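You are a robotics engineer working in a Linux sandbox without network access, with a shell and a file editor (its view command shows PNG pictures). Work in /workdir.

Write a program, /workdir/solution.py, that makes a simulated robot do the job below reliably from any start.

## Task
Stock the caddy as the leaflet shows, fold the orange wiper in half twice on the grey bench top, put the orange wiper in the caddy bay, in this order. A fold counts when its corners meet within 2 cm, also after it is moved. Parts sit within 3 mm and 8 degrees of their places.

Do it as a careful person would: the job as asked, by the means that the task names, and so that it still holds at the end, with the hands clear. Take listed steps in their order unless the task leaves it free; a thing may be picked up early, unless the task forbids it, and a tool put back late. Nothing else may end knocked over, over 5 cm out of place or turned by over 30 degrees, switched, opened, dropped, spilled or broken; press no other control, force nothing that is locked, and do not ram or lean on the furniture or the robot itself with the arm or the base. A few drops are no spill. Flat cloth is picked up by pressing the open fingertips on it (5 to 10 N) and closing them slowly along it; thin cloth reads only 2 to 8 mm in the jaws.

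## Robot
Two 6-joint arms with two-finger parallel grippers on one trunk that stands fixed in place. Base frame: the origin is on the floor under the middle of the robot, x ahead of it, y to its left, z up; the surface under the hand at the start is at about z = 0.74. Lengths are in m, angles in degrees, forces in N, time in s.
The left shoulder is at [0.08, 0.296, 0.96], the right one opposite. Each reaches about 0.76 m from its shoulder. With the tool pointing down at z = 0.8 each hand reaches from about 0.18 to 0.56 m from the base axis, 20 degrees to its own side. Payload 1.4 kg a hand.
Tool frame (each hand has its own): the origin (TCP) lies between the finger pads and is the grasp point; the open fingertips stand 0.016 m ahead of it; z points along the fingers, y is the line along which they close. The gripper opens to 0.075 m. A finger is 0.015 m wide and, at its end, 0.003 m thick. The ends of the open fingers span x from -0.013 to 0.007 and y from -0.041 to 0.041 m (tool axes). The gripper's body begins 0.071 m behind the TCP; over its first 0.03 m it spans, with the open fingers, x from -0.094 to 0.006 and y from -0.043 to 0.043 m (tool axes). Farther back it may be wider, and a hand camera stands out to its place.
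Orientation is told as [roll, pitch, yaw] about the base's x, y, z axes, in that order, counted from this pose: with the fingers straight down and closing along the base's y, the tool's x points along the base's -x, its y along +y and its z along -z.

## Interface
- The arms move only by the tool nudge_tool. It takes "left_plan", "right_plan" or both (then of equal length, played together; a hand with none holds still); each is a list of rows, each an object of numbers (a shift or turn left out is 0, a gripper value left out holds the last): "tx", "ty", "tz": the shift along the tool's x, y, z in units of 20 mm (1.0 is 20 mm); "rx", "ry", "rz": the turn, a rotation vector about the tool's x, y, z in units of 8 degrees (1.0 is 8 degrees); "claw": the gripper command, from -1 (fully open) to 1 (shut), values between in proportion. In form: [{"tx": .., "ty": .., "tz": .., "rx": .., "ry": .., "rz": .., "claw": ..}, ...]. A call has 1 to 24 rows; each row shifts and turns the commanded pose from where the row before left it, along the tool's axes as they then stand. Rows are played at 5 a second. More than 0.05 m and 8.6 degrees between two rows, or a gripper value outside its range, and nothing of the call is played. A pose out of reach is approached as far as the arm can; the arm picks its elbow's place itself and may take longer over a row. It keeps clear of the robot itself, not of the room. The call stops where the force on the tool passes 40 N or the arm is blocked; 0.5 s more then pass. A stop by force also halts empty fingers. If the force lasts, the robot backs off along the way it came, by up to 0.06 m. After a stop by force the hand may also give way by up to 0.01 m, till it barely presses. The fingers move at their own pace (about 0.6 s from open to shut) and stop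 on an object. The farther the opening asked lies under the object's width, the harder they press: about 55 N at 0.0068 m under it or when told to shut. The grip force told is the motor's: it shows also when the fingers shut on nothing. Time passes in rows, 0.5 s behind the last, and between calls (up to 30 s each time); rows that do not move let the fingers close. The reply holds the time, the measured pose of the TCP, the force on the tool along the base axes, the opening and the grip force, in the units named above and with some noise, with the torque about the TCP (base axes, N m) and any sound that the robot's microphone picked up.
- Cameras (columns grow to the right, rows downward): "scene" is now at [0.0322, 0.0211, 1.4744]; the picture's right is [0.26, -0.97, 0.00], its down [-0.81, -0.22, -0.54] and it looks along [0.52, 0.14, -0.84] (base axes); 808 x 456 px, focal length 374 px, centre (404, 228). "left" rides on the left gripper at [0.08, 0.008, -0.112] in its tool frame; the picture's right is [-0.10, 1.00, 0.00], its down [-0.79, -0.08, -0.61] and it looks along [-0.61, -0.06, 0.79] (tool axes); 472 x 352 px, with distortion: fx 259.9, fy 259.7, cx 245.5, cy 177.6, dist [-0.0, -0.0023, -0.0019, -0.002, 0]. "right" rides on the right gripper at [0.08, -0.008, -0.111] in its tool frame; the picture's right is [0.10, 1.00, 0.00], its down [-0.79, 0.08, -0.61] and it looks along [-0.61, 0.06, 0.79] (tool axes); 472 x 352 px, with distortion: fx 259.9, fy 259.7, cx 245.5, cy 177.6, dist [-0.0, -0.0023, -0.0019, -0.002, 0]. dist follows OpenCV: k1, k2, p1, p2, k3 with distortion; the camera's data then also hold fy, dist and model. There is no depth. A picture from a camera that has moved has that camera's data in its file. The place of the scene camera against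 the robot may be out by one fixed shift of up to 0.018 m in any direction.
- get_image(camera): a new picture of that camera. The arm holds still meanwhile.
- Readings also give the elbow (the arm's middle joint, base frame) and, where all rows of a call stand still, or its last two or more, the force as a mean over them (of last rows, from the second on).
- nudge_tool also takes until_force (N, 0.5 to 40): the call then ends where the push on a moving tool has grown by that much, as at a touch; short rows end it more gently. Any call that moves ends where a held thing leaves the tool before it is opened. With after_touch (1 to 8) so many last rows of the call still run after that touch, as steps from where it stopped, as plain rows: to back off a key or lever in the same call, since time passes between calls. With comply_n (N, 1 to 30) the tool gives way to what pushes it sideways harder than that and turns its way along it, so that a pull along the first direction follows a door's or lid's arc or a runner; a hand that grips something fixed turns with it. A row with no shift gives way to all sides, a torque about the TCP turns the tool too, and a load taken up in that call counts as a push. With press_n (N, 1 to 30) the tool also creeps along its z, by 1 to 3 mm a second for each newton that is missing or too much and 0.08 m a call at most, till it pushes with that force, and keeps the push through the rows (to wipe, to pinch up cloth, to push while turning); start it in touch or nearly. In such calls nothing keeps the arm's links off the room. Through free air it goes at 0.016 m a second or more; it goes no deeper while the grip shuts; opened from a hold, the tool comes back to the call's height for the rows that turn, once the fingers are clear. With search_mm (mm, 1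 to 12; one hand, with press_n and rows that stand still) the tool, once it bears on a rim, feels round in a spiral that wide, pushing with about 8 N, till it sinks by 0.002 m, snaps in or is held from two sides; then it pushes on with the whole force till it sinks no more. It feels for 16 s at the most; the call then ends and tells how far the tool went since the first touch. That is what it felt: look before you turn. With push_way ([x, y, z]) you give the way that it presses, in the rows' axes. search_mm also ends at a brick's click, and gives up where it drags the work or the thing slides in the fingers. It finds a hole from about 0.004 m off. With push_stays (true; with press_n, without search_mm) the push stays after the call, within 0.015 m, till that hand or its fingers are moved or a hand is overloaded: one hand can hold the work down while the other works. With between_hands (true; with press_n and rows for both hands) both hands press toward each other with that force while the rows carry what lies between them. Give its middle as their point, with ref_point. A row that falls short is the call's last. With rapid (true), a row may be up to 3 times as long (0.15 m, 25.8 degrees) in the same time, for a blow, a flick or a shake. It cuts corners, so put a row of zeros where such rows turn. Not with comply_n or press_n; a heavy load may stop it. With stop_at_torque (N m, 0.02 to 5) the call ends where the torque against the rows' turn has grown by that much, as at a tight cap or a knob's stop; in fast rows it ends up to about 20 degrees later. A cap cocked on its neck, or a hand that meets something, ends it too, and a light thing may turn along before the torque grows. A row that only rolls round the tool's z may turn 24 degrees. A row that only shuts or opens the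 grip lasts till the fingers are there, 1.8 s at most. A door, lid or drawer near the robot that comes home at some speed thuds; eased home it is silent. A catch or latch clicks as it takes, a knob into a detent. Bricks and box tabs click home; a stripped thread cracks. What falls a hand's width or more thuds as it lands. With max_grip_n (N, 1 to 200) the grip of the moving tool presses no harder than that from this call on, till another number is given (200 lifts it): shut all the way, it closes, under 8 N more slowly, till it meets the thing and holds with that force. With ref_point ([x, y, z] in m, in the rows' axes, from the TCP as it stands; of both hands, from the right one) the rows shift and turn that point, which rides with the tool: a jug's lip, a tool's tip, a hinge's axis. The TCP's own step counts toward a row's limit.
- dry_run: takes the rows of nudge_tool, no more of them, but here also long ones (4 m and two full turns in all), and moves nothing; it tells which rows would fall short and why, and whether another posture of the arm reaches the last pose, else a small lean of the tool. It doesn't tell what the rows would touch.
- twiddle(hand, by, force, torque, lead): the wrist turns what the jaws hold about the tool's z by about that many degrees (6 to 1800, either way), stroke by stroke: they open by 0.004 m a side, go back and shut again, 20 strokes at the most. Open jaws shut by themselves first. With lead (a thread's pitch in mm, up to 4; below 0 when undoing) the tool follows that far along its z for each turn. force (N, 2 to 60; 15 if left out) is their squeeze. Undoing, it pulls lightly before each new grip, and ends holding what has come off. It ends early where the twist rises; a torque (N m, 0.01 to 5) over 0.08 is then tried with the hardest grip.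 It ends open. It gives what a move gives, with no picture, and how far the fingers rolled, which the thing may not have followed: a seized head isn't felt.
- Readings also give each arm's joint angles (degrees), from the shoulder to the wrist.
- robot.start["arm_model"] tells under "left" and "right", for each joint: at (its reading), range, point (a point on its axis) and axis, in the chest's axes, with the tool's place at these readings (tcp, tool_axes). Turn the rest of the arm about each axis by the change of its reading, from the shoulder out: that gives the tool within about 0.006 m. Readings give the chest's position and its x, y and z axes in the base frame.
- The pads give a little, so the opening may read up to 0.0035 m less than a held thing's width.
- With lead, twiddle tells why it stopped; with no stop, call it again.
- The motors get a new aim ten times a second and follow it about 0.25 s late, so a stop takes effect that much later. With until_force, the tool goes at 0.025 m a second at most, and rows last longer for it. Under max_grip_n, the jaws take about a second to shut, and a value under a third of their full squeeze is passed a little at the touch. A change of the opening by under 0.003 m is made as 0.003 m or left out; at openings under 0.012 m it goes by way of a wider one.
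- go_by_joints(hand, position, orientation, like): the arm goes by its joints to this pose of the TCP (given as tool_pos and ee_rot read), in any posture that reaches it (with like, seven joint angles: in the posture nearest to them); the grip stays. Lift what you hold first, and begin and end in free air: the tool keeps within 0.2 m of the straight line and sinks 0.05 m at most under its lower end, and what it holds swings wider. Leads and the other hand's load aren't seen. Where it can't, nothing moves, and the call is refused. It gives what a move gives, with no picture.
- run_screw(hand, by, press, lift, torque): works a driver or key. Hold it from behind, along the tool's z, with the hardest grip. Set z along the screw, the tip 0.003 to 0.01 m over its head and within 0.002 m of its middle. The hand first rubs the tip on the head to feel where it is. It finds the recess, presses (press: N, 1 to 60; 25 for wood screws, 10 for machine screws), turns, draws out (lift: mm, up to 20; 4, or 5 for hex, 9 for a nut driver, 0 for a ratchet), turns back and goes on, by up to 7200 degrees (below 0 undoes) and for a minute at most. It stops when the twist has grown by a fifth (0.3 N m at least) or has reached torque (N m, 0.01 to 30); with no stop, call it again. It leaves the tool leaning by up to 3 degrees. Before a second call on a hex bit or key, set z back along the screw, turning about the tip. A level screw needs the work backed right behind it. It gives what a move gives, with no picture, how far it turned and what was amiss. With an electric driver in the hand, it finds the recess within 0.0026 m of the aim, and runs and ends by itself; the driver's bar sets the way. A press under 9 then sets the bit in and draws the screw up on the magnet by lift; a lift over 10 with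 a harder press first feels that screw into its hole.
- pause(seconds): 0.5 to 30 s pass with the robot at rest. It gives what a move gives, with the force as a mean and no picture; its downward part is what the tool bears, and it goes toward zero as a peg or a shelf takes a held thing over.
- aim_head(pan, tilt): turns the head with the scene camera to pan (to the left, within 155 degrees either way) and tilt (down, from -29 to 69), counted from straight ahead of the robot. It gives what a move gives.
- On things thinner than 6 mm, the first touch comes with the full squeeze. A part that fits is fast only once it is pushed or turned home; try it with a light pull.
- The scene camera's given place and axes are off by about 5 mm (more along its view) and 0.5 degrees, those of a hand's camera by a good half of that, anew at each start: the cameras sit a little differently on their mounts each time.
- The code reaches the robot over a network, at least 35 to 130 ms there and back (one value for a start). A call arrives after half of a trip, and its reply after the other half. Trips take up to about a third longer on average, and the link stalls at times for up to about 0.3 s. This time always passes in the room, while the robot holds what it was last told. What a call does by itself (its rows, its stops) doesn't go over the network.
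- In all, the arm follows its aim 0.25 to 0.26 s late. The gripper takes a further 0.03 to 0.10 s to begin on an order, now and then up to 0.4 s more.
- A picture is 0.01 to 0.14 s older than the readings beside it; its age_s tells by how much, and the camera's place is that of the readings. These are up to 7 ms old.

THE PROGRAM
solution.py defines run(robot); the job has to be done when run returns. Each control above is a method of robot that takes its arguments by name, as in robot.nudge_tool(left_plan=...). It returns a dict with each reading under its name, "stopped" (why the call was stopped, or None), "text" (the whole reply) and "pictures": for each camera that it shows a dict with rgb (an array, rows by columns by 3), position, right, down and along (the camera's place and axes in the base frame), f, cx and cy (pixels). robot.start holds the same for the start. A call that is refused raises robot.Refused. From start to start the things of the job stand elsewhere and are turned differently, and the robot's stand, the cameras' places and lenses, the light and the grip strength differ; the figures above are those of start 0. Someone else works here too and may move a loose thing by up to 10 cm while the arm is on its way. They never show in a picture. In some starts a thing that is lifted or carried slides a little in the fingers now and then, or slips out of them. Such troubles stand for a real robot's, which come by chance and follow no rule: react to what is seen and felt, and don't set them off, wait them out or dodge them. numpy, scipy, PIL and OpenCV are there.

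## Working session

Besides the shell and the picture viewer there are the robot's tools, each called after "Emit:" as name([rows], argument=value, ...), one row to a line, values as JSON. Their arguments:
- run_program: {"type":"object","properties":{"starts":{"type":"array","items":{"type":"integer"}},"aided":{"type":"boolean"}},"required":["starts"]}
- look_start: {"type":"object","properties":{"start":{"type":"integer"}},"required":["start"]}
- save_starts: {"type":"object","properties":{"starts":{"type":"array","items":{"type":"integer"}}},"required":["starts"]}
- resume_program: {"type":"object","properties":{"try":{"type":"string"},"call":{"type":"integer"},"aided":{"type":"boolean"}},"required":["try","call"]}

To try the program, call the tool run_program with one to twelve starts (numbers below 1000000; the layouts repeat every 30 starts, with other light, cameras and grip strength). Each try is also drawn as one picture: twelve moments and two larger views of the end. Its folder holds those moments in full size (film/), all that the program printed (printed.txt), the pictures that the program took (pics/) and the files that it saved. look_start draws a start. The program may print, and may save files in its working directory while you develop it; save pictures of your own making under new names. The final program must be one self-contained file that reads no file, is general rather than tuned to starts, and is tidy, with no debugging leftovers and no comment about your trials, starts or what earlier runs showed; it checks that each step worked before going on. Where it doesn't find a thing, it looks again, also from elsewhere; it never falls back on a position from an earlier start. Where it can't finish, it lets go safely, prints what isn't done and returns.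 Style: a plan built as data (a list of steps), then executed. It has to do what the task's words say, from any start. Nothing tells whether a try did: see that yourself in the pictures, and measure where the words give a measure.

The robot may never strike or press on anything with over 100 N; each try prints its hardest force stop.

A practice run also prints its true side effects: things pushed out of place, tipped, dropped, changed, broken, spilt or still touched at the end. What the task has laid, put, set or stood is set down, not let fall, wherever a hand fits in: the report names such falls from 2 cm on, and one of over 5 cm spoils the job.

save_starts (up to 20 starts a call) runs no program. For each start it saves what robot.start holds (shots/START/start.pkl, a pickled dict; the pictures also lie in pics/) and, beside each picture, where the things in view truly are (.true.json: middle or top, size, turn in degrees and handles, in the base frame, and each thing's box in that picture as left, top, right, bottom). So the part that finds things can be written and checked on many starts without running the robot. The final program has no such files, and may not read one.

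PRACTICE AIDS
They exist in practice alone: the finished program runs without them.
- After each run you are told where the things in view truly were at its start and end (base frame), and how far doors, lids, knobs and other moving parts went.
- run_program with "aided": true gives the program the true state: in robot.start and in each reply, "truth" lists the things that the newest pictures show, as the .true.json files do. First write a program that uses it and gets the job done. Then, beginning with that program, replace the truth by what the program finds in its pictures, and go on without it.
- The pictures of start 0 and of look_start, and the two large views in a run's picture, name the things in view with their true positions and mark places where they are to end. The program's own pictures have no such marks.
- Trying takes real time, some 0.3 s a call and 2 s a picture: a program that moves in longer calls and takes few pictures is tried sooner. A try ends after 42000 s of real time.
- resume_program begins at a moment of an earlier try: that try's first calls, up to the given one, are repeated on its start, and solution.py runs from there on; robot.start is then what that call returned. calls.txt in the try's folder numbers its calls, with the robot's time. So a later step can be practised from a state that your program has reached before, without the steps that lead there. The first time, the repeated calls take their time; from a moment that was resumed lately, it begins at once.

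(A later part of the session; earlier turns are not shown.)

Emit:
resume_program(try="063_start25", call=154, aided=true)

```text
start 25: the program ran to its end; ended at 300 s after 14 calls; force stops 0; side effects: press wiper is still touched; picture: runs/064_start25/film.png
truly, at the start (base frame, m): oil bottle middle [0.507, 0.265, 0.784], turned -85.0 degrees; spirit bottle middle [0.41, 0.229, 0.778], turned -69.0 degrees; grease pot middle [0.462, 0.385, 0.764], turned 4.0 degrees; polish bottle middle [0.58, 0.252, 0.774], turned -128.0 degrees; swab tube middle [0.555, 0.142, 0.78], turned 46.0 degrees; brass brush middle [0.453, 0.217, 0.781], turned -90.0 degrees; go gauge middle [0.301, 0.254, 0.773], turned -85.0 degrees; loupe middle [0.197, 0.29, 0.761], turned 62.0 degrees; no-go gauge middle [0.254, 0.328, 0.773], turned -67.0 degrees; bristle brush middle [0.225, 0.215, 0.781], turned -93.0 degrees; orange wiper middle [0.373, -0.197, 0.763], its own corners [[0.375, -0.222, 0.741], [0.304, -0.263, 0.741], [0.411, -0.177, 0.748], [0.425, -0.092, 0.741]], 23% lying open; grey bench top top [0.498, -0.16, 0.74], turned -90.0 degrees; caddy bay top [0.298, 0.055, 0.744], turned -90.0 degrees; care caddy middle [0.348, 0.055, 0.752], turned -90.0 degrees; leaflet middle [0.707, -0.02, 0.873], turned -88.0 degrees
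truly, at the end (base frame, m): oil bottle middle [0.507, 0.265, 0.784], turned -85.0 degrees; grease pot middle [0.462, 0.385, 0.764], turned 4.0 degrees; polish bottle middle [0.58, 0.252, 0.774], turned -128.0 degrees; swab tube middle [0.555, 0.142, 0.78], turned 46.0 degrees; no-go gauge middle [0.254, 0.328, 0.773], turned -67.0 degrees; bristle brush middle [0.225, 0.215, 0.781], turned -93.0 degrees; orange wiper middle [0.395, -0.229, 0.744], its own corners [[0.269, -0.381, 0.741], [0.534, -0.367, 0.741], [0.517, -0.076, 0.744], [0.262, -0.098, 0.741]], 89% lying open; grey bench top top [0.498, -0.16, 0.74], turned -90.0 degrees; caddy bay top [0.298, 0.055, 0.744], turned -90.0 degrees; care caddy middle [0.348, 0.055, 0.752], turned -90.0 degrees; leaflet middle [0.707, -0.02, 0.873], turned -88.0 degrees
```

```bash
cd /workdir/dev && ./L.sh 064_start25 4 0.8; tail -4 ../runs/064_start25/moves.txt | cut -c1-400
```

```text
[c1 t280.3] # flat 0.0843
[c1 t280.3] tips [([0.272, -0.383], 98, [0.06, 0.28], 0.001), ([0.548, -0.376], 86, [0.292, 0.196], 0.006), ([0.531, -0.084], 101, [0.28, 0.292], 0.001), ([0.248, -0.093], 107, [0.044, 0.276], 0.005)]
[c1 t280.3] wiper # flat [[0.274, -0.385, 0.741], [0.548, -0.372, 0.741], [0.534, -0.081, 0.744], [0.257, -0.104, 0.741]] 0.97 0.759 sides [0.282 0.274 0.291 0.278]
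[c1 t280.3] # flat fold1 err [0.2743 0.278 ] all 0.4
[c1 t280.3] misfit [0.2697 0.2947 0.2999 0.2962] 0.0058 -0.0098 0.0136
[c1 t280.3] chosen 3.8 [(-85, 15, ([ 0.3872, -0.1024])), (-85, 0, ([ 0.4104, -0.3644]))]
[c3 t286.3] seen 1 [(([ 0.2366, -0.0916]), 103, ([0.2  , 0.044]), (0.005))]
[c3 t286.3] seen 1 []
[c4 t286.3] seen 2 [(([ 0.2734, -0.3845]), 92, ([0.064, 0.06 ]), (0.002))]
[c4 t286.3] seen 2 [(([ 0.5537, -0.3726]), 88, ([0.104, 0.224]), (0.006))]
[c4 t286.3] off right [0.0017 0.0018 0.    ]
[c8 t292.3] touch {'left': (([ 0.4,  1.2, -0.4]), ([-0.5,  2. ,  9.7])), 'right': (([-2.3, -0.5, -1.8]), ([ 0.5, -0.9,  7.7]))}
[c13 t298.5] closed [0.0022, 0.0]
[c13 t298.5] wiper closed [[0.27, -0.383, 0.741], [0.534, -0.372, 0.741], [0.518, -0.079, 0.745], [0.263, -0.097, 0.741]] 0.9 0.755 sides [0.286 0.264 0.293 0.256]
[c14 t299.6] Traceback (most recent call last):
  File "solution.py", line 2010, in run
    try: _run(Rec(robot))
         ~~~~^^^^^^^^^^^^
  File "solution.py", line 2005, in run
    fold_first(rig,room,o); park(rig,room); o=survey(rig,'strip'); dbg('misfit',o.misfit(WIPER_SIDE,HALF_SIDE))
  File "solution.py", line 1920, in fold_first
    holds = close_on(rig, holds)
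  File "solution.py", line 1583, in close_on
    raise Trouble("the fingers did not catch the wiper")
<run_path>.Trouble: the fingers did not catch the wiper

c11 t298.5 left at [ 0.3882 -0.1037  0.7594] off [0.3 0.1 0.5] [-0.05 -0.14  0.15 -0.06 -0.13 -0.36] F [-0.2  -0.57  6.8 ] open 0.0022 {} None []
c11 t298.5 right at [ 0.4076 -0.3688  0.7561] off [-2.9  1.  -0.3] [-0.21 -0.16  0.48  0.05 -0.45 -0.15] F [ 0.46 -0.46  7.23] open 0.0 {} None []
c14 t299.6 left at [ 0.3865 -0.1024  0.7737] off [ -1.7   1.3 -10.4] [ 0.01  1.66 -0.89  0.26 -0.11  0.07] F [-0.2  1.  -1.2] open 0.0022 {} None []
c14 t299.6 right at [ 0.4101 -0.3692  0.7821] off [ 2.4 -0.4  1. ] [-0.07  0.15 -0.51  0.14 -0.3  -0.17] F [ 0.3 -0.9 -0.7] open 0.0 {} None []
```

View /workdir/view/v.png

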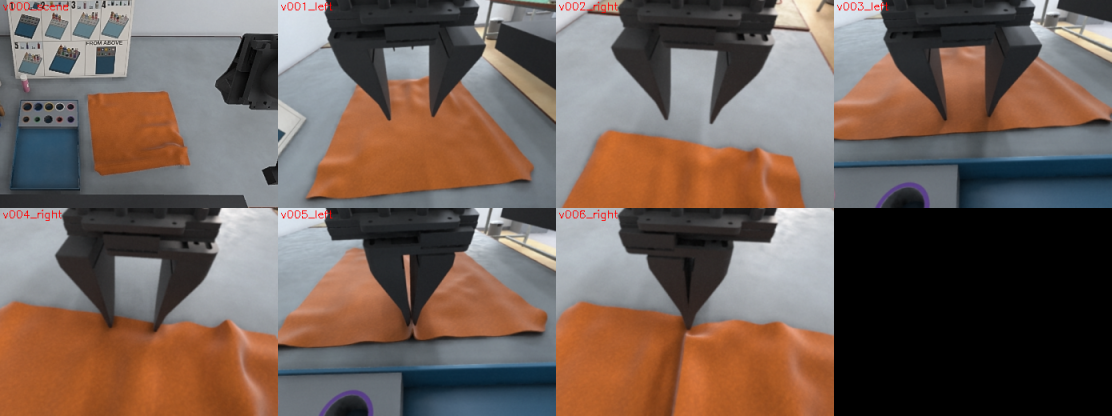

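```bash
cd /workdir/dev && python3 - <<'EOF'
import re
s=open('src/66_folding.py').read()
s=s.replace("Pinch(crease.corners[hand] + 0.016 * along,","Pinch(crease.corners[hand] + PLEAT_INSET * along,")
s=s.replace("CLIP_INSET = 0.014","CLIP_INSET, PLEAT_INSET = 0.014, 0.028")
open('src/66_folding.py','w').write(s)
EOF
python3 build.py c29.py 25
```

```text
(no output)
```

Emit:
resume_program(try="063_start25", call=154, aided=true)

```text
start 25: the program ran to its end; ended at 300 s after 15 calls; force stops 0; side effects: press wiper is still touched; picture: runs/065_start25/film.png
truly, at the start (base frame, m): oil bottle middle [0.507, 0.265, 0.784], turned -85.0 degrees; spirit bottle middle [0.41, 0.229, 0.778], turned -69.0 degrees; grease pot middle [0.462, 0.385, 0.764], turned 4.0 degrees; polish bottle middle [0.58, 0.252, 0.774], turned -128.0 degrees; swab tube middle [0.555, 0.142, 0.78], turned 46.0 degrees; brass brush middle [0.453, 0.217, 0.781], turned -90.0 degrees; go gauge middle [0.301, 0.254, 0.773], turned -85.0 degrees; loupe middle [0.197, 0.29, 0.761], turned 62.0 degrees; no-go gauge middle [0.254, 0.328, 0.773], turned -67.0 degrees; bristle brush middle [0.225, 0.215, 0.781], turned -93.0 degrees; orange wiper middle [0.373, -0.197, 0.763], its own corners [[0.375, -0.222, 0.741], [0.304, -0.263, 0.741], [0.411, -0.177, 0.748], [0.425, -0.092, 0.741]], 23% lying open; grey bench top top [0.498, -0.16, 0.74], turned -90.0 degrees; caddy bay top [0.298, 0.055, 0.744], turned -90.0 degrees; care caddy middle [0.348, 0.055, 0.752], turned -90.0 degrees; leaflet middle [0.707, -0.02, 0.873], turned -88.0 degrees
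truly, at the end (base frame, m): oil bottle middle [0.507, 0.265, 0.784], turned -85.0 degrees; grease pot middle [0.462, 0.385, 0.764], turned 4.0 degrees; polish bottle middle [0.58, 0.252, 0.774], turned -128.0 degrees; swab tube middle [0.555, 0.142, 0.78], turned 46.0 degrees; bristle brush middle [0.225, 0.215, 0.781], turned -93.0 degrees; orange wiper middle [0.397, -0.234, 0.745], its own corners [[0.282, -0.388, 0.741], [0.536, -0.371, 0.741], [0.515, -0.08, 0.745], [0.26, -0.102, 0.741]], 88% lying open; grey bench top top [0.498, -0.16, 0.74], turned -90.0 degrees; caddy bay top [0.298, 0.055, 0.744], turned -90.0 degrees; care caddy middle [0.348, 0.055, 0.752], turned -90.0 degrees; leaflet middle [0.707, -0.02, 0.873], turned -88.0 degrees
```

```bash
cd /workdir/dev && X='] tips\|seen' ./L.sh 065_start25 6 0.7
```

```text
[c1 t280.3] # flat 0.0843
[c1 t280.3] wiper # flat [[0.274, -0.385, 0.741], [0.548, -0.372, 0.741], [0.534, -0.081, 0.744], [0.257, -0.104, 0.741]] 0.97 0.759 sides [0.282 0.274 0.291 0.278]
[c1 t280.3] # flat fold1 err [0.2743 0.278 ] all 0.4
[c1 t280.3] misfit [0.2697 0.2947 0.2999 0.2963] 0.0058 -0.01 0.0137
[c1 t280.3] chosen 3.7 [(-85, 20, ([ 0.3882, -0.1145])), (-85, 0, ([ 0.4094, -0.3526]))]
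[c4 t286.6] off right [0.0017 0.0022 0.    ]
[c8 t292.5] touch {'left': (([ 0.1,  3.3, -0.3]), ([-1.2,  1.5,  9.4])), 'right': (([-1., -1., -2.]), ([-0.4,  0.1,  6.7]))}
[c14 t298.8] closed [0.0019, 0.0016]
[c14 t298.8] wiper closed [[0.281, -0.391, 0.741], [0.536, -0.372, 0.741], [0.516, -0.08, 0.745], [0.26, -0.102, 0.741]] 0.89 0.755 sides [0.29  0.256 0.293 0.257]
[c15 t300.2] Traceback (most recent call last):
  File "solution.py", line 2010, in run
    try: _run(Rec(robot))
         ~~~~^^^^^^^^^^^^
  File "solution.py", line 2005, in run
    fold_first(rig,room,o); park(rig,room); o=survey(rig,'strip'); dbg('misfit',o.misfit(WIPER_SIDE,HALF_SIDE))
  File "solution.py", line 1921, in fold_first
    lay_out(rig, room, choose_holds(room, {hand: [hold.pinch.moved(motion)] for hand, hold in holds.items()}), level(90), 0.135)
                       ~~~~~~~~~~~~^^^^^^^^^^^^^^^^^^^^^^^^^^^^^^^^^^^^^^^^^^^^^^^^^^^^^^^^^^^^^^^^^^^^^^^^^^
  File "solution.py", line 1539, in choose_holds
    raise Trouble("the hands cannot take the wiper where it lies")
<run_path>.Trouble: the hands cannot take the wiper where it lies
```

View /workdir/view/v.png

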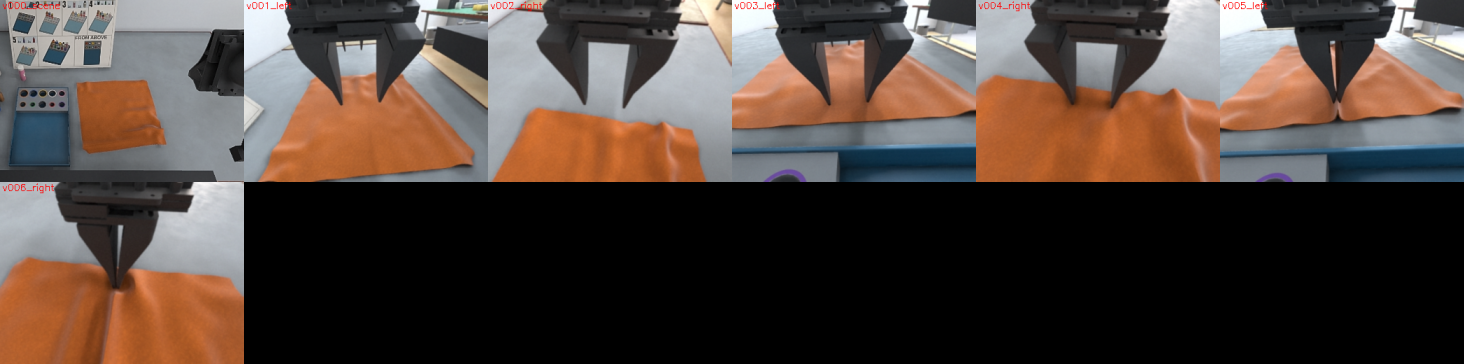

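```bash
cd /workdir/dev && python3 - <<'EOF'
s=open('src/62_handling.py').read()
a=s.index('def choose_holds'); b=s.index('def hover_over')
s=s[:a]+'''def best_holds(room, pinches):
    """The cheapest holds, out of several pinches for each hand, that keep the arms apart; and their cost."""
    options = [sorted((hold for pinch in some for hold in holds_for(room, hand, pinch)), key=lambda hold: hold.cost)[:40]
               for hand, some in pinches.items()]
    options = [[(hold, balls_at(hand, hold.resting)) for hold in some] for hand, some in zip(pinches, options)]
    best, least = None, 200
    for holds, balls in (zip(*each) for each in product(*options)):
        cost = sum(hold.cost for hold in holds)
        if cost < least and len(holds) == 2:
            cost += crowding(balls_apart(*balls) - 0.015, 0.03)
        if cost < least:
            best, least = dict(zip(pinches, holds)), cost
    return best, least


def choose_holds(room, pinches):
    holds, cost = best_holds(room, pinches)
    if holds is None:
        raise Trouble("the hands cannot take the wiper where it lies")
    dbg('chosen', round(cost, 1), [(round(h.heading), h.lean, h.pinch.place[:2]) for h in holds.values()])  #dbg
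    return holds


def holds_for_move(room, pinches, motions):
    """Holds for a pinch in each hand, standing so that the hands can also undo them after their motions."""
    ways_round = [{hand: replace(pinch, facing=sign * np.cross(pinch.way, UP)) for (hand, pinch), sign in zip(pinches.items(), signs)}
                  for signs in product((1, -1), repeat=2)]
    costs = [(best_holds(room, {hand: [pinch] for hand, pinch in faced.items()})[1],
              best_holds(room, {hand: [pinch.moved(motions[hand])] for hand, pinch in faced.items()})[1]) for faced in ways_round]
    dbg('ways round', [[round(heading_of(p.facing)) for p in f.values()] for f in ways_round], np.round(costs, 1).tolist())  #dbg
    faced = ways_round[np.argmin(np.sum(costs, 1))]
    choose_holds(room, {hand: [pinch.moved(motions[hand])] for hand, pinch in faced.items()})
    return choose_holds(room, {hand: [pinch] for hand, pinch in faced.items()})


'''+s[b:]
open('src/62_handling.py','w').write(s)
s=open('src/66_folding.py').read()
s=s.replace('''choose_holds(room, {hand: [hem.clip(hand, plies)] for hand in SIDE},
                         {hand: hem.onto(goal, hand) for hand in SIDE})''','''holds_for_move(room, {hand: hem.clip(hand, plies) for hand in SIDE}, {hand: hem.onto(goal, hand) for hand in SIDE})''')
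s=s.replace('''choose_holds(room, {hand: [Pinch(crease.corners[hand] + PLEAT_INSET * along, inward, PLEAT_OPENING, np.zeros(3))]
                                for''','''holds_for_move(room, {hand: Pinch(crease.corners[hand] + PLEAT_INSET * along, inward, PLEAT_OPENING, np.zeros(3))
                                  for''')
open('src/66_folding.py','w').write(s)
s=open('src/00_head.py').read().replace('groupby, ','');open('src/00_head.py','w').write(s)
EOF
python3 build.py c29.py 25; cat > t1.py <<'EOF'
from lib import *
import lib
for cx,cy in [(.348,.055),(.448,.105),(.498,.055),(.498,.155)]:
  room=dev_room(pose_of([cx,cy,0])); w=working_corner(room); print('caddy',cx,cy,w)
  for dx,dy in [(0.005,-0.02),(0.005,-0.06),(-0.02,-0.02),(0.005,-0.10)]:
    c=w+[dx,dy,0]; r=[]
    for fl,fr in product((0,180),(0,180)):
        P={'left':[Pinch(c+[0.028,0,0],level(-90),0.04,np.zeros(3),facing=level(fl))],'right':[Pinch(c+[0.264,0,0],level(-90),0.04,np.zeros(3),facing=level(fr))]}
        h,cost=best_holds(room,P); r.append((fl,fr,round(cost,1),h and [x.lean for x in h.values()]))
    print(dx,dy,r)
EOF
python3 t1.py | sed 's/np.float64//g'
```

```text
caddy 0.348 0.055 [ 0.25  -0.085  0.742]
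0.005 -0.02 [(0, 0, 200, None), (0, 180, 200, None), (180, 0, 200, None), (180, 180, 200, None)]
0.005 -0.06 [(0, 0, 200, None), (0, 180, 200, None), (180, 0, (21.4), [-5, 25]), (180, 180, 200, None)]
-0.02 -0.02 [(0, 0, 200, None), (0, 180, 200, None), (180, 0, 200, None), (180, 180, 200, None)]
0.005 -0.1 [(0, 0, 200, None), (0, 180, 200, None), (180, 0, (24.9), [-5, 20]), (180, 180, 200, None)]
caddy 0.448 0.105 [ 0.283 -0.035  0.742]
0.005 -0.02 [(0, 0, 200, None), (0, 180, 200, None), (180, 0, 200, None), (180, 180, 200, None)]
0.005 -0.06 [(0, 0, 200, None), (0, 180, 200, None), (180, 0, 200, None), (180, 180, 200, None)]
-0.02 -0.02 [(0, 0, 200, None), (0, 180, 200, None), (180, 0, 200, None), (180, 180, 200, None)]
0.005 -0.1 [(0, 0, 200, None), (0, 180, 200, None), (180, 0, (12.5), [-15, 25]), (180, 180, 200, None)]
caddy 0.498 0.055 [ 0.333 -0.085  0.742]
0.005 -0.02 [(0, 0, (9.8), [50, 30]), (0, 180, 200, None), (180, 0, 200, None), (180, 180, 200, None)]
0.005 -0.06 [(0, 0, (11.4), [50, 30]), (0, 180, 200, None), (180, 0, 200, None), (180, 180, 200, None)]
-0.02 -0.02 [(0, 0, (5.5), [45, 25]), (0, 180, 200, None), (180, 0, 200, None), (180, 180, 200, None)]
0.005 -0.1 [(0, 0, (15.8), [50, 35]), (0, 180, 200, None), (180, 0, 200, None), (180, 180, 200, None)]
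caddy 0.498 0.155 [0.333 0.    0.742]
0.005 -0.02 [(0, 0, (12.1), [50, 40]), (0, 180, 200, None), (180, 0, 200, None), (180, 180, 200, None)]
0.005 -0.06 [(0, 0, (9.7), [45, 35]), (0, 180, 200, None), (180, 0, 200, None), (180, 180, 200, None)]
-0.02 -0.02 [(0, 0, (5.7), [45, 35]), (0, 180, 200, None), (180, 0, 200, None), (180, 180, 200, None)]
0.005 -0.1 [(0, 0, (9.8), [50, 30]), (0, 180, 200, None), (180, 0, 200, None), (180, 180, 200, None)]
```

```bash
cd /workdir/dev && cat > t1.py <<'EOF'
from lib import *
import lib
for cx,cy in [(.348,.055),(.398,.105),(.448,.105),(.498,.055),(.498,.155)]:
  room=dev_room(pose_of([cx,cy,0])); w=working_corner(room); print('caddy',cx,cy,w)
  for hd in (-10,-20,-30,-40):
    c=w+[0.005+0.146*np.sin(np.radians(-hd))*(room.front>0.2),-0.02,0]; r=[]
    for fl,fr in [(0,0),(180,0)]:
        P={'left':[Pinch(c+0.028*level(hd),level(hd-90),0.04,np.zeros(3),facing=level(fl+hd))],'right':[Pinch(c+0.264*level(hd),level(hd-90),0.04,np.zeros(3),facing=level(fr+hd))]}
        h,cost=best_holds(room,P); r.append((fl,fr,round(cost,1),h and [x.lean for x in h.values()]))
    # second fold: take
    hem=Hem.straight({'left':c,'right':c+HALF_SIDE*level(hd-90)},level(hd))
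    h,cost=best_holds(room,{k:[hem.clip(k,2)] for k in SIDE})
    print(hd,c[:2],r,'take2',round(cost,1),h and [(round(x.heading),x.lean) for x in h.values()])
EOF
python3 t1.py | sed 's/np.float64//g'
```

```text
caddy 0.348 0.055 [ 0.25  -0.085  0.742]
-10 [ 0.255 -0.105] [(0, 0, 200, None), (180, 0, 200, None)] take2 5.7 [(-100, 45), (80, 25)]
-20 [ 0.255 -0.105] [(0, 0, (28.7), [15, 15]), (180, 0, 200, None)] take2 27.0 [(-110, 50), (70, 10)]
-30 [ 0.255 -0.105] [(0, 0, (4.3), [15, 10]), (180, 0, 200, None)] take2 200 None
-40 [ 0.255 -0.105] [(0, 0, (0.3), [10, 0]), (180, 0, 200, None)] take2 200 None
caddy 0.398 0.105 [ 0.25  -0.035  0.742]
-10 [ 0.2804 -0.055 ] [(0, 0, (13.1), [25, 20]), (180, 0, 200, None)] take2 5.0 [(-100, 35), (80, 40)]
-20 [ 0.3049 -0.055 ] [(0, 0, (1.8), [25, 20]), (180, 0, 200, None)] take2 5.2 [(-110, 45), (70, 30)]
-30 [ 0.328 -0.055] [(0, 0, (1.8), [25, 20]), (180, 0, 200, None)] take2 7.1 [(-120, 40), (60, 30)]
-40 [ 0.3488 -0.055 ] [(0, 0, (1.0), [15, 10]), (180, 0, 200, None)] take2 24.1 [(50, -20), (50, 30)]
caddy 0.448 0.105 [ 0.283 -0.035  0.742]
-10 [ 0.3134 -0.055 ] [(0, 0, (3.1), [35, 25]), (180, 0, 200, None)] take2 5.1 [(-100, 40), (80, 35)]
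-20 [ 0.3379 -0.055 ] [(0, 0, (2.9), [30, 25]), (180, 0, 200, None)] take2 5.2 [(-110, 35), (70, 40)]
-30 [ 0.361 -0.055] [(0, 0, (1.8), [25, 20]), (180, 0, 200, None)] take2 5.5 [(-120, 35), (60, 40)]
-40 [ 0.3818 -0.055 ] [(0, 0, (1.9), [25, 20]), (180, 0, 200, None)] take2 14.5 [(-130, 30), (50, 35)]
caddy 0.498 0.055 [ 0.333 -0.085  0.742]
-10 [ 0.3634 -0.105 ] [(0, 0, (7.9), [45, 35]), (180, 0, 200, None)] take2 5.6 [(-100, 35), (80, 40)]
-20 [ 0.3879 -0.105 ] [(0, 0, (4.7), [45, 30]), (180, 0, 200, None)] take2 5.5 [(-110, 35), (70, 40)]
-30 [ 0.411 -0.105] [(0, 0, (4.1), [40, 30]), (180, 0, 200, None)] take2 5.7 [(-120, 35), (60, 40)]
-40 [ 0.4318 -0.105 ] [(0, 0, (3.1), [30, 30]), (180, 0, 200, None)] take2 200 None
caddy 0.498 0.155 [0.333 0.    0.742]
-10 [ 0.3634 -0.02  ] [(0, 0, (10.5), [45, 40]), (180, 0, 200, None)] take2 5.2 [(-100, 40), (80, 35)]
-20 [ 0.3879 -0.02  ] [(0, 0, (5.9), [45, 40]), (180, 0, 200, None)] take2 5.4 [(-110, 35), (70, 40)]
-30 [ 0.411 -0.02 ] [(0, 0, (5.3), [40, 40]), (180, 0, 200, None)] take2 6.0 [(-120, 35), (60, 40)]
-40 [ 0.4318 -0.02  ] [(0, 0, (4.8), [35, 40]), (180, 0, 200, None)] take2 6.6 [(50, -15), (50, 45)]
```

```bash
cd /workdir/dev && python3 - <<'EOF'
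s=open('src/66_folding.py').read()
s=s.replace('''# Where a held corner passes''','''# The heading that lies midway between the two arms' ways to the cloth.
AHEAD = -20.0
# Where a held corner passes''')
s=s.replace('''def fold_first(''','''def folding_corner(room):
    """Where the near left corner of the folded wiper is to lie."""
    return np.array([max(room.front + 0.08, 0.33), working_corner(room)[1] - 0.02, WIPER_Z])


def fold_first(''')
s=s.replace('''    corner = working_corner(room) + [0.005, -0.02, PLY]
    goal = Hem.straight({"left": corner, "right": corner + WIPER_SIDE * level(0)}, level(-90))
    motion = taking(crease.middle, wrapped(-90 - heading_of(crease.inward)), goal.middle)
''','''    middle = folding_corner(room) + HALF_SIDE * level(AHEAD) + PLY * UP
    motion = taking(crease.middle, AHEAD - 90 - heading_of(crease.inward), middle)
''')
s=s.replace("level(90), 0.135)","level(AHEAD + 90), 0.135)")
a=s.index('def fold_second')
s=s[:a]+'''def fold_second(rig, room, outline):
    corner = folding_corner(room)
    goal = Hem.straight({"left": corner, "right": corner + HALF_SIDE * level(AHEAD - 90)}, level(AHEAD))
    fold_in_half(rig, room, hem_toward(outline, AHEAD + 180), 2, goal)
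'''
open('src/66_folding.py','w').write(s)
EOF
python3 build.py c29.py 25
```

```text
(no output)
```

Emit:
resume_program(try="063_start25", call=154, aided=true)

```text
start 25: the program ran to its end; ended at 280 s after 1 calls; force stops 0; side effects: none; picture: runs/066_start25/film.png
truly, at the start (base frame, m): oil bottle middle [0.507, 0.265, 0.784], turned -85.0 degrees; spirit bottle middle [0.41, 0.229, 0.778], turned -69.0 degrees; grease pot middle [0.462, 0.385, 0.764], turned 4.0 degrees; polish bottle middle [0.58, 0.252, 0.774], turned -128.0 degrees; swab tube middle [0.555, 0.142, 0.78], turned 46.0 degrees; brass brush middle [0.453, 0.217, 0.781], turned -90.0 degrees; go gauge middle [0.301, 0.254, 0.773], turned -85.0 degrees; loupe middle [0.197, 0.29, 0.761], turned 62.0 degrees; no-go gauge middle [0.254, 0.328, 0.773], turned -67.0 degrees; bristle brush middle [0.225, 0.215, 0.781], turned -93.0 degrees; orange wiper middle [0.373, -0.197, 0.763], its own corners [[0.375, -0.222, 0.741], [0.304, -0.263, 0.741], [0.411, -0.177, 0.748], [0.425, -0.092, 0.741]], 23% lying open; grey bench top top [0.498, -0.16, 0.74], turned -90.0 degrees; caddy bay top [0.298, 0.055, 0.744], turned -90.0 degrees; care caddy middle [0.348, 0.055, 0.752], turned -90.0 degrees; leaflet middle [0.707, -0.02, 0.873], turned -88.0 degrees
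truly, at the end (base frame, m): oil bottle middle [0.507, 0.265, 0.784], turned -85.0 degrees; spirit bottle middle [0.41, 0.229, 0.778], turned -69.0 degrees; grease pot middle [0.462, 0.385, 0.764], turned 4.0 degrees; polish bottle middle [0.58, 0.252, 0.774], turned -128.0 degrees; swab tube middle [0.555, 0.142, 0.78], turned 46.0 degrees; brass brush middle [0.453, 0.217, 0.781], turned -90.0 degrees; go gauge middle [0.301, 0.254, 0.773], turned -85.0 degrees; loupe middle [0.197, 0.29, 0.761], turned 62.0 degrees; no-go gauge middle [0.254, 0.328, 0.773], turned -67.0 degrees; bristle brush middle [0.225, 0.215, 0.781], turned -93.0 degrees; orange wiper middle [0.399, -0.232, 0.742], its own corners [[0.274, -0.385, 0.741], [0.548, -0.372, 0.741], [0.534, -0.081, 0.744], [0.257, -0.104, 0.741]], 97% lying open; grey bench top top [0.498, -0.16, 0.74], turned -90.0 degrees; caddy bay top [0.298, 0.055, 0.744], turned -90.0 degrees
```

```bash
cd /workdir/dev && X='] tips\|seen' ./L.sh 066_start25 6 0.7
```

```text
[c1 t280.3] # flat 0.0843
[c1 t280.3] wiper # flat [[0.274, -0.385, 0.741], [0.548, -0.372, 0.741], [0.534, -0.081, 0.744], [0.257, -0.104, 0.741]] 0.97 0.759 sides [0.282 0.274 0.291 0.278]
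[c1 t280.3] # flat fold1 err [0.2743 0.278 ] all 0.4
[c1 t280.3] misfit [0.2697 0.2947 0.2999 0.2963] 0.0058 -0.01 0.0137
[c1 t280.3] ways round [[95, 95], [95, -85], [-85, 95], [-85, -85]] [[200.0, 200.0], [200.0, 200.0], [5.5, 200.0], [2.1, 200.0]]
[c1 t280.3] ^^^^^^^^^^^^
  File "solution.py", line 2018, in run
    fold_first(rig,room,o); park(rig,room); o=survey(rig,'strip'); dbg('misfit',o.misfit(WIPER_SIDE,HALF_SIDE))
  File "solution.py", line 1924, in fold_first
    holds = holds_for_move(room, {hand: Pinch(crease.corners[hand] + PLEAT_INSET * along, inward, PLEAT_OPENING, np.zeros(3))
                                  for hand, (along, inward) in crease.ways.items()}, dict.fromkeys(SIDE, motion))
  File "solution.py", line 1549, in holds_for_move
    choose_holds(room, {hand: [pinch.moved(motions[hand])] for hand, pinch in faced.items()})
  File "solution.py", line 1536, in choose_holds
    raise Trouble("the hands cannot take the wiper where it lies")
<run_path>.Trouble: the hands cannot take the wiper where it lies
```

View /workdir/view/v.png

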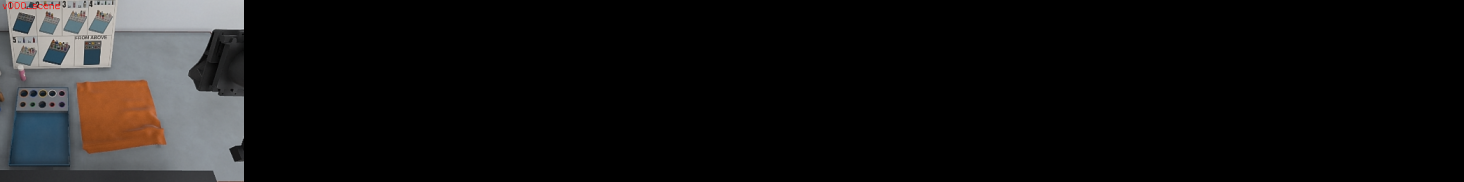

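```bash
cd /workdir/dev && python3 - <<'EOF'
import json,glob
import numpy as np
for n in range(30):
    t={x['name']:x for x in json.load(open(f'../shots/{n}/pics/000_scene.true.json'))['things']}
    l=t.get('leaflet'); c=t.get('care caddy')
    if n in (0,25): print(l)
    if l and c: print(n,np.round(np.subtract(l['centre'],c['centre'])[:2],3),l['yaw'],end='; ')
EOF
cp ../shots/25/pics/000_scene.png ../view/v.png
```

```text
None
{'name': 'leaflet', 'centre': [0.707, -0.02, 0.873], 'size': [0.42, 0.193, 0.265], 'yaw': -88.0, 'tilt': 0, 'foot_top_z': [0.74, 1.005], 'box': [401, 42, 591, 187]}
25 [ 0.359 -0.075] -88.0; 28 [ 0.295 -0.011] -94.0; 
```

View /workdir/view/v.png

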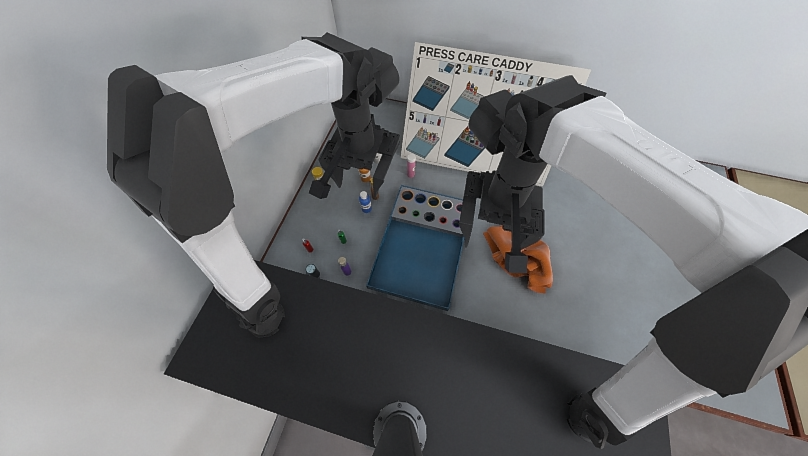

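```bash
cd /workdir/dev && python3 - <<'EOF'
s=open('src/40_room.py').read()
s=s.replace("    leaflet: tuple\n","    leaflet: np.ndarray\n")
s=s.replace('''self.wall - points[..., 1], box_distance(points, *self.leaflet),
                box_distance(points, *TRUNK)]''','''self.wall - points[..., 1], box_distance(points, *TRUNK),
                box_distance(carry(np.linalg.inv(self.leaflet), points), *LEAFLET_BOX)]''')
s=s.replace('''TWEAKS =''','''# The leaflet's frame stands in the middle of its lower edge and leans back with it.
LEAFLET_LEAN, LEAFLET_BOX = 35.0, ((0, -0.215, -0.02), (0.3, 0.215, 0.33))
TWEAKS =''')
open('src/40_room.py','w').write(s)
s=open('dbg.py').read()
s=s.replace("((lx-0.1,ly-0.215,0.7),(cx+0.5,ly+0.215,1.02))","pose_of([lx,ly,BENCH_Z])@turn_about_z(_D.truth['leaflet']['yaw']+90 if 'leaflet' in _D.truth else 0)@small_motion([-0.097,0,0,0,np.radians(LEAFLET_LEAN),0])")
open('dbg.py','w').write(s)
s=open('src/66_folding.py').read()
a=s.index('def folding_corner'); b=s.index('def fold_first')
s=s[:a]+'''def folding_corner(room):
    """Where the near left corner of the folded wiper is to lie, so that the hands have most room along its crease."""
    def cost(corner):
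        return best_holds(room, {hand: [Pinch(corner + (HALF_SIDE - side * (HALF_SIDE - PLEAT_INSET)) * level(AHEAD),
                                              level(AHEAD - 90), PLEAT_OPENING, np.zeros(3))] for hand, side in SIDE.items()})[1]
    return min((np.array([room.front + back, working_corner(room)[1] - 0.02, WIPER_Z]) for back in (0.08, 0.10, 0.12, 0.14)), key=cost)


'''+s[b:]
open('src/66_folding.py','w').write(s)
EOF
python3 build.py c29.py 25
```

```text
(no output)
```

Emit:
resume_program(try="063_start25", call=154, aided=true)

```text
start 25: the program ran to its end; ended at 361 s after 51 calls; force stops 0; side effects: press wiper is still touched; picture: runs/067_start25/film.png
truly, at the start (base frame, m): oil bottle middle [0.507, 0.265, 0.784], turned -85.0 degrees; spirit bottle middle [0.41, 0.229, 0.778], turned -69.0 degrees; grease pot middle [0.462, 0.385, 0.764], turned 4.0 degrees; polish bottle middle [0.58, 0.252, 0.774], turned -128.0 degrees; swab tube middle [0.555, 0.142, 0.78], turned 46.0 degrees; brass brush middle [0.453, 0.217, 0.781], turned -90.0 degrees; go gauge middle [0.301, 0.254, 0.773], turned -85.0 degrees; loupe middle [0.197, 0.29, 0.761], turned 62.0 degrees; no-go gauge middle [0.254, 0.328, 0.773], turned -67.0 degrees; bristle brush middle [0.225, 0.215, 0.781], turned -93.0 degrees; orange wiper middle [0.373, -0.197, 0.763], its own corners [[0.375, -0.222, 0.741], [0.304, -0.263, 0.741], [0.411, -0.177, 0.748], [0.425, -0.092, 0.741]], 23% lying open; grey bench top top [0.498, -0.16, 0.74], turned -90.0 degrees; caddy bay top [0.298, 0.055, 0.744], turned -90.0 degrees; care caddy middle [0.348, 0.055, 0.752], turned -90.0 degrees; leaflet middle [0.707, -0.02, 0.873], turned -88.0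 degrees
truly, at the end (base frame, m): polish bottle middle [0.58, 0.252, 0.774], turned -128.0 degrees; swab tube middle [0.555, 0.142, 0.78], turned 46.0 degrees; loupe middle [0.197, 0.29, 0.761], turned 62.0 degrees; bristle brush middle [0.225, 0.215, 0.781], turned -93.0 degrees; orange wiper middle [0.299, -0.157, 0.756], its own corners [[0.187, -0.241, 0.747], [0.243, -0.133, 0.745], [0.328, -0.081, 0.776], [0.27, -0.251, 0.791]], 34% lying open; grey bench top top [0.498, -0.16, 0.74], turned -90.0 degrees; caddy bay top [0.298, 0.055, 0.744], turned -90.0 degrees; care caddy middle [0.348, 0.055, 0.752], turned -90.0 degrees; leaflet middle [0.707, -0.02, 0.873], turned -88.0 degrees
```

```bash
cd /workdir/dev && X='] tips\|seen' ./L.sh 067_start25 6 0.7
```

```text
[c1 t280.3] # flat 0.0843
[c1 t280.3] wiper # flat [[0.274, -0.385, 0.741], [0.548, -0.372, 0.741], [0.534, -0.081, 0.744], [0.257, -0.104, 0.741]] 0.97 0.759 sides [0.282 0.274 0.291 0.278]
[c1 t280.3] # flat fold1 err [0.2743 0.278 ] all 0.4
[c1 t280.3] misfit [0.2697 0.2947 0.2999 0.2963] 0.0058 -0.01 0.0137
[c1 t280.3] ways round [[95, 95], [95, -85], [-85, 95], [-85, -85]] [[200.0, 200.0], [200.0, 200.0], [5.5, 200.0], [2.1, 1.3]]
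[c1 t280.3] chosen 1.3 [(-20, 25, ([ 0.3224, -0.1144])), (-20, 10, ([ 0.5471, -0.1962]))]
[c1 t280.3] chosen 2.1 [(-85, 20, ([ 0.3882, -0.1145])), (-85, 0, ([ 0.4094, -0.3526]))]
[c4 t287.1] off right [0.0017 0.0022 0.    ]
[c8 t293.0] touch {'left': (([-1.4,  2.2, -0.3]), ([-1. ,  1.2, 11.4])), 'right': (([-2.5,  0.3, -2.1]), ([-0.6, -0.3,  8.4]))}
[c14 t304.2] closed [0.0019, 0.0019]
[c14 t304.2] wiper closed [[0.274, -0.386, 0.741], [0.536, -0.373, 0.741], [0.518, -0.079, 0.745], [0.262, -0.099, 0.741]] 0.9 0.757 sides [0.287 0.262 0.295 0.257]
[c15 t305.5] chosen 1.3 [(-20, 25, ([ 0.3198, -0.1148])), (-20, 10, ([ 0.5444, -0.1959]))]
[c17 t311.5] wiper hanging [[0.518, -0.341, 0.766], [0.523, -0.343, 0.776], [0.254, -0.248, 0.755], [0.253, -0.253, 0.768]] 0.11 0.903 sides [0.279 0.011 0.286 0.014]
[c20 t318.3] touch {'left': (([ 1.1,  0.5, -0.3]), ([1.2, 0.3, 2.2])), 'right': (([-5.8,  2.4, -1.9]), ([-0.2,  0.1,  2. ]))}
[c22 t318.3] wiper placed [[0.524, -0.311, 0.741], [0.533, -0.311, 0.747], [0.256, -0.224, 0.741], [0.257, -0.228, 0.741]] 0.48 0.759 sides [0.28  0.011 0.29  0.004]
[c22 t318.3] placed fold1 err [0.0108 0.0041] all 0.2904
[c25 t321.3] wiper opened [[0.524, -0.311, 0.741], [0.533, -0.311, 0.746], [0.256, -0.224, 0.741], [0.257, -0.228, 0.741]] 0.49 0.758 sides [0.28  0.01  0.29  0.004]
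[c25 t321.3] opened fold1 err [0.0103 0.0041] all 0.2904
[c28 t328.9] # strip 0.0429
[c28 t328.9] wiper # strip [[0.524, -0.311, 0.741], [0.533, -0.311, 0.746], [0.256, -0.224, 0.741], [0.257, -0.228, 0.741]] 0.5 0.758 sides [0.28  0.01  0.29  0.004]
[c28 t328.9] # strip fold1 err [0.0103 0.0041] all 0.2904
[c28 t328.9] misfit [0.3002 0.1405 0.2962 0.1479] 0.0036 -0.0087 0.0048
[c28 t328.9] misfit 0.008178922027860525
[c28 t328.9] ways round [[-109, -109], [-109, 71], [71, -109], [71, 71]] [[17.2, 20.3], [5.7, 6.4], [200.0, 200.0], [200.0, 200.0]]
[c28 t328.9] chosen 6.4 [(-110, 40, ([ 0.3083, -0.1242])), (70, 30, ([ 0.2679, -0.2351]))]
[c28 t328.9] chosen 5.7 [(-109, 40, ([ 0.3081, -0.1115])), (71, 30, ([ 0.2694, -0.2249]))]
[c32 t335.9] hem {'left': ([ 0.2931, -0.1073,  0.742 ]), 'right': ([ 0.2523, -0.2225,  0.742 ])} ['left', 'right']
[c35 t340.9] touch {'left': (([-3.6,  2.3, -1.6]), ([-0.8,  1.2,  5.5])), 'right': (([-5.4, -0.6, -2.7]), ([-1.9, -1. ,  6.9]))}
[c40 t345.5] closed [0.0084, 0.0081]
[c40 t345.5] wiper closed [[0.509, -0.333, 0.741], [0.533, -0.309, 0.748], [0.282, -0.222, 0.752], [0.279, -0.23, 0.754]] 0.47 0.768 sides [0.252 0.035 0.266 0.009]
[c41 t346.8] chosen 6.6 [(-110, 40, ([ 0.3048, -0.1219])), (75, 30, ([ 0.2619, -0.2343]))]
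[c43 t352.1] wiper hanging [[0.15, -0.215, 0.762], [0.247, -0.14, 0.746], [0.205, -0.003, 0.898], [0.154, -0.195, 1.032]] 0.12 1.045 sides [0.271 0.124 0.209 0.24 ]
[c47 t355.9] hem {'left': ([ 0.2976, -0.1054,  0.742 ]), 'right': ([ 0.1864, -0.2429,  0.742 ])} ['right']
[c47 t355.9] wiper top [[0.188, -0.242, 0.746], [0.244, -0.135, 0.742], [0.328, -0.075, 0.789], [0.338, -0.263, 0.911]] 0.35 0.923 sides [0.224 0.121 0.113 0.224]
[c51 t360.8] hem {'left': ([ 0.2275, -0.1091,  0.742 ]), 'right': ([ 0.1852, -0.2419,  0.742 ])} ['left', 'right']
[c51 t360.8] y: _run(Rec(robot))
         ~~~~^^^^^^^^^^^^
  File "solution.py", line 2024, in run
    fold_second(rig,room,o); o=survey(rig,'square'); dbg('misfit',o.misfit(HALF_SIDE,HALF_SIDE))
  File "solution.py", line 1952, in fold_second
    fold_in_half(rig, room, hem_toward(outline, AHEAD + 180), 2, goal)
  File "solution.py", line 1907, in fold_in_half
    holds = held.holds_at(room, goal, plies * PLY * UP)
  File "solution.py", line 1871, in holds_at
    return choose_holds(room, {hand: [hold.pinch.moved(pose_of(by) @ self.hem.onto(goal, hand))]
                               for hand, hold in self.holds.items()})
  File "solution.py", line 1538, in choose_holds
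    raise Trouble("the hands cannot take the wiper where it lies")
<run_path>.Trouble: the hands cannot take the wiper where it lies
```

View /workdir/view/v.png

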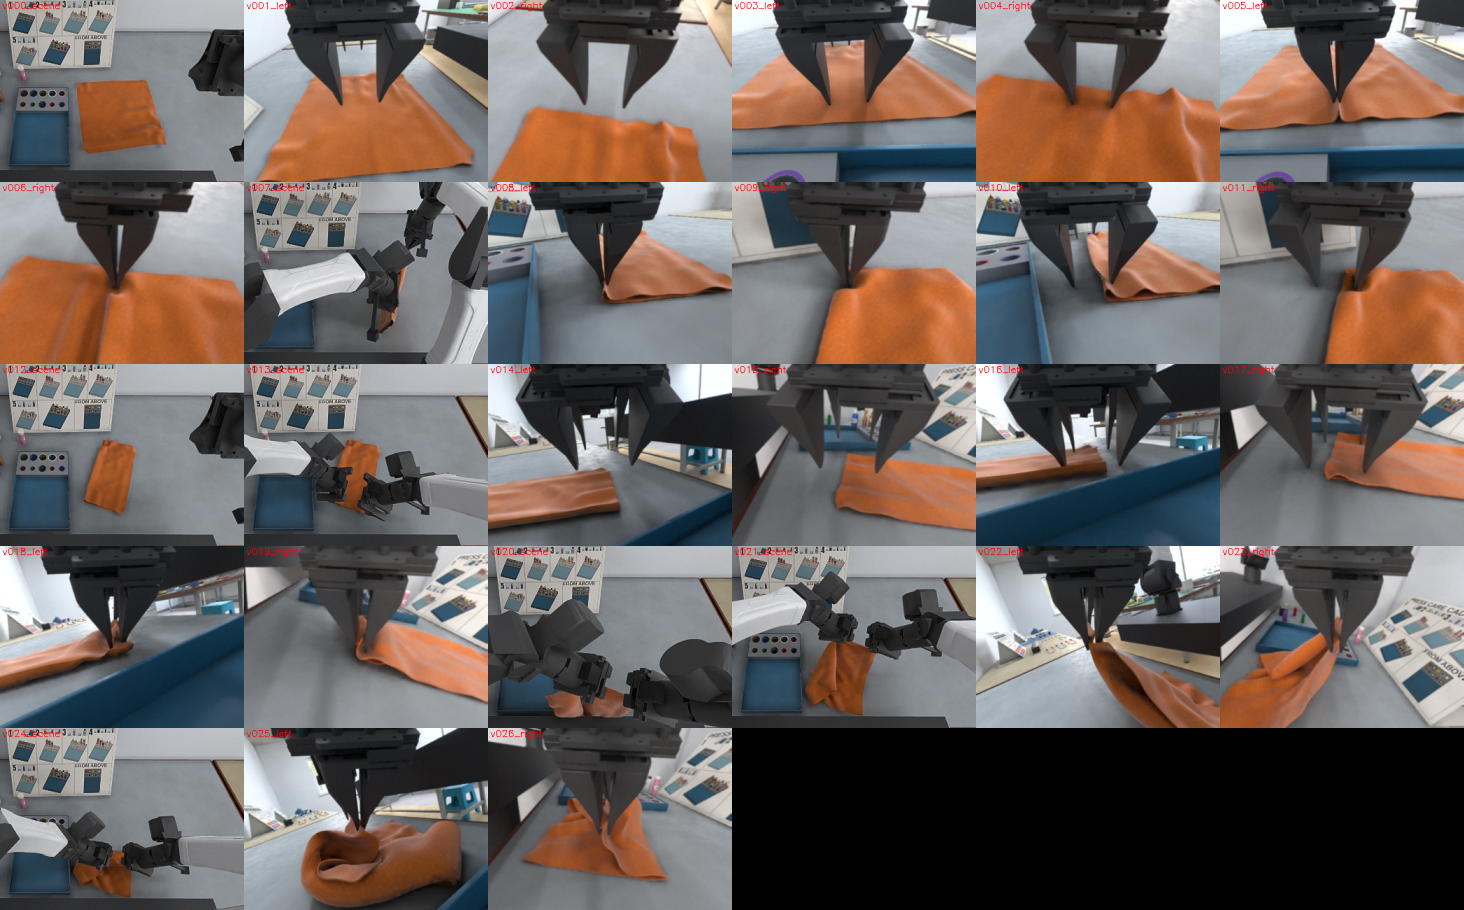

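```bash
cd /workdir/dev && grep "^c3[5-9]\|^c4[0-4]" ../runs/067_start25/moves.txt | cut -c1-190; cat crop.py; python3 crop.py 067_start25 16,17,18,19,22,23 1.3 3
```

```text
c35 t340.9 left at [ 0.3015 -0.1188  0.7582] off [-3.3  2.3 -1.4] [ 0.12 -0.12  0.49  0.14  0.02  0.42] F [-0.8  1.2  5.5] open 0.0591 {} None []
c35 t340.9 right at [ 0.2658 -0.2166  0.7577] off [-4.9 -1.1 -2.8] [-0.    0.42  0.47 -0.11 -0.02  0.38] F [-1.9 -1.   6.9] open 0.0591 {} None []
c38 t345.5 left at [ 0.3186 -0.1239  0.7581] off [-10.2   2.1   1.1] [ 0.33 -0.42 -0.15  2.4  -1.24  0.83] F [-2.76  3.04  6.01] open 0.0084 {} None []
c38 t345.5 right at [ 0.2822 -0.225   0.7568] off [-7.9 -0.2 -0.6] [ 0.06 -1.12  0.51  1.81 -0.51  0.56] F [-8.87 -3.92 24.83] open 0.0081 {} None []
c41 t346.8 left at [ 0.3178 -0.1266  0.784 ] off [-0.7 -2.7  0.9] [ 0.22  0.12 -0.37  0.01 -0.08  0.16] F [-0.1  0.4 -0.2] open 0.0078 {} None []
c41 t346.8 right at [ 0.2842 -0.2251  0.7825] off [ 1.9 -0.3  0.8] [-0.36 -0.1   0.32 -0.96 -0.27 -0.21] F [-0.3  0.9 -1.4] open 0.0073 {} None []
c42 t352.1 left at [ 0.195  -0.0835  1.0349] off [-2.8 -5.8  3.4] [ 0.77  0.35 -0.81 -0.34  0.11  0.25] F [ 0.22 -1.51  0.81] open 0.0078 {} None []
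c42 t352.1 right at [ 0.1562 -0.1929  1.0368] off [0.4 2.7 3.1] [-0.45 -0.25 -0.28 -0.66 -0.74 -0.15] F [0.11 1.59 0.  ] open 0.0073 {} None []
c44 t355.9 left at [ 0.375  -0.1506  0.9165] off [-3.7 -4.4  0. ] [ 0.35 -0.52  1.41 -1.83 -0.87 -0.21] F [-2.6  0.9  0.1] open 0.0078 {} None []
c44 t355.9 right at [ 0.3394 -0.26    0.9182] off [ 1.1  0.4 -0.9] [-0.48  0.25  0.15 -0.32 -1.01 -0.95] F [-0.1  2.  -1. ] open 0.0073 {} None []
from lib import *
import sys,glob
run=sys.argv[1]; ims=[]; S=float(sys.argv[3]) if len(sys.argv)>3 else 2; cols=int(sys.argv[4]) if len(sys.argv)>4 else 4
for n in sys.argv[2].split(','):
    v=load_view(glob.glob(f'../runs/{run}/v{int(n):03d}_*.pkl')[0]); im=v.rgb[::-1,::-1] if v.cam!='scene' else v.rgb
    im=im[110:290,120:340] if v.cam!='scene' else cv2.resize(im[150:420,330:660],(220,180),interpolation=cv2.INTER_AREA)
    im=cv2.resize(np.ascontiguousarray(im),None,fx=S,fy=S,interpolation=cv2.INTER_CUBIC); im=np.clip(im*1.25,0,255).astype(np.uint8)[...,::-1].copy(); cv2.putText(im,n,(2,14),0,0.5,(0,255,0)); ims.append(im)
while len(ims)%cols: ims.append(ims[0]*0)
cv2.imwrite('../view/v.png',np.vstack([np.hstack(ims[i:i+cols]) for i in range(0,len(ims),cols)]))
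```

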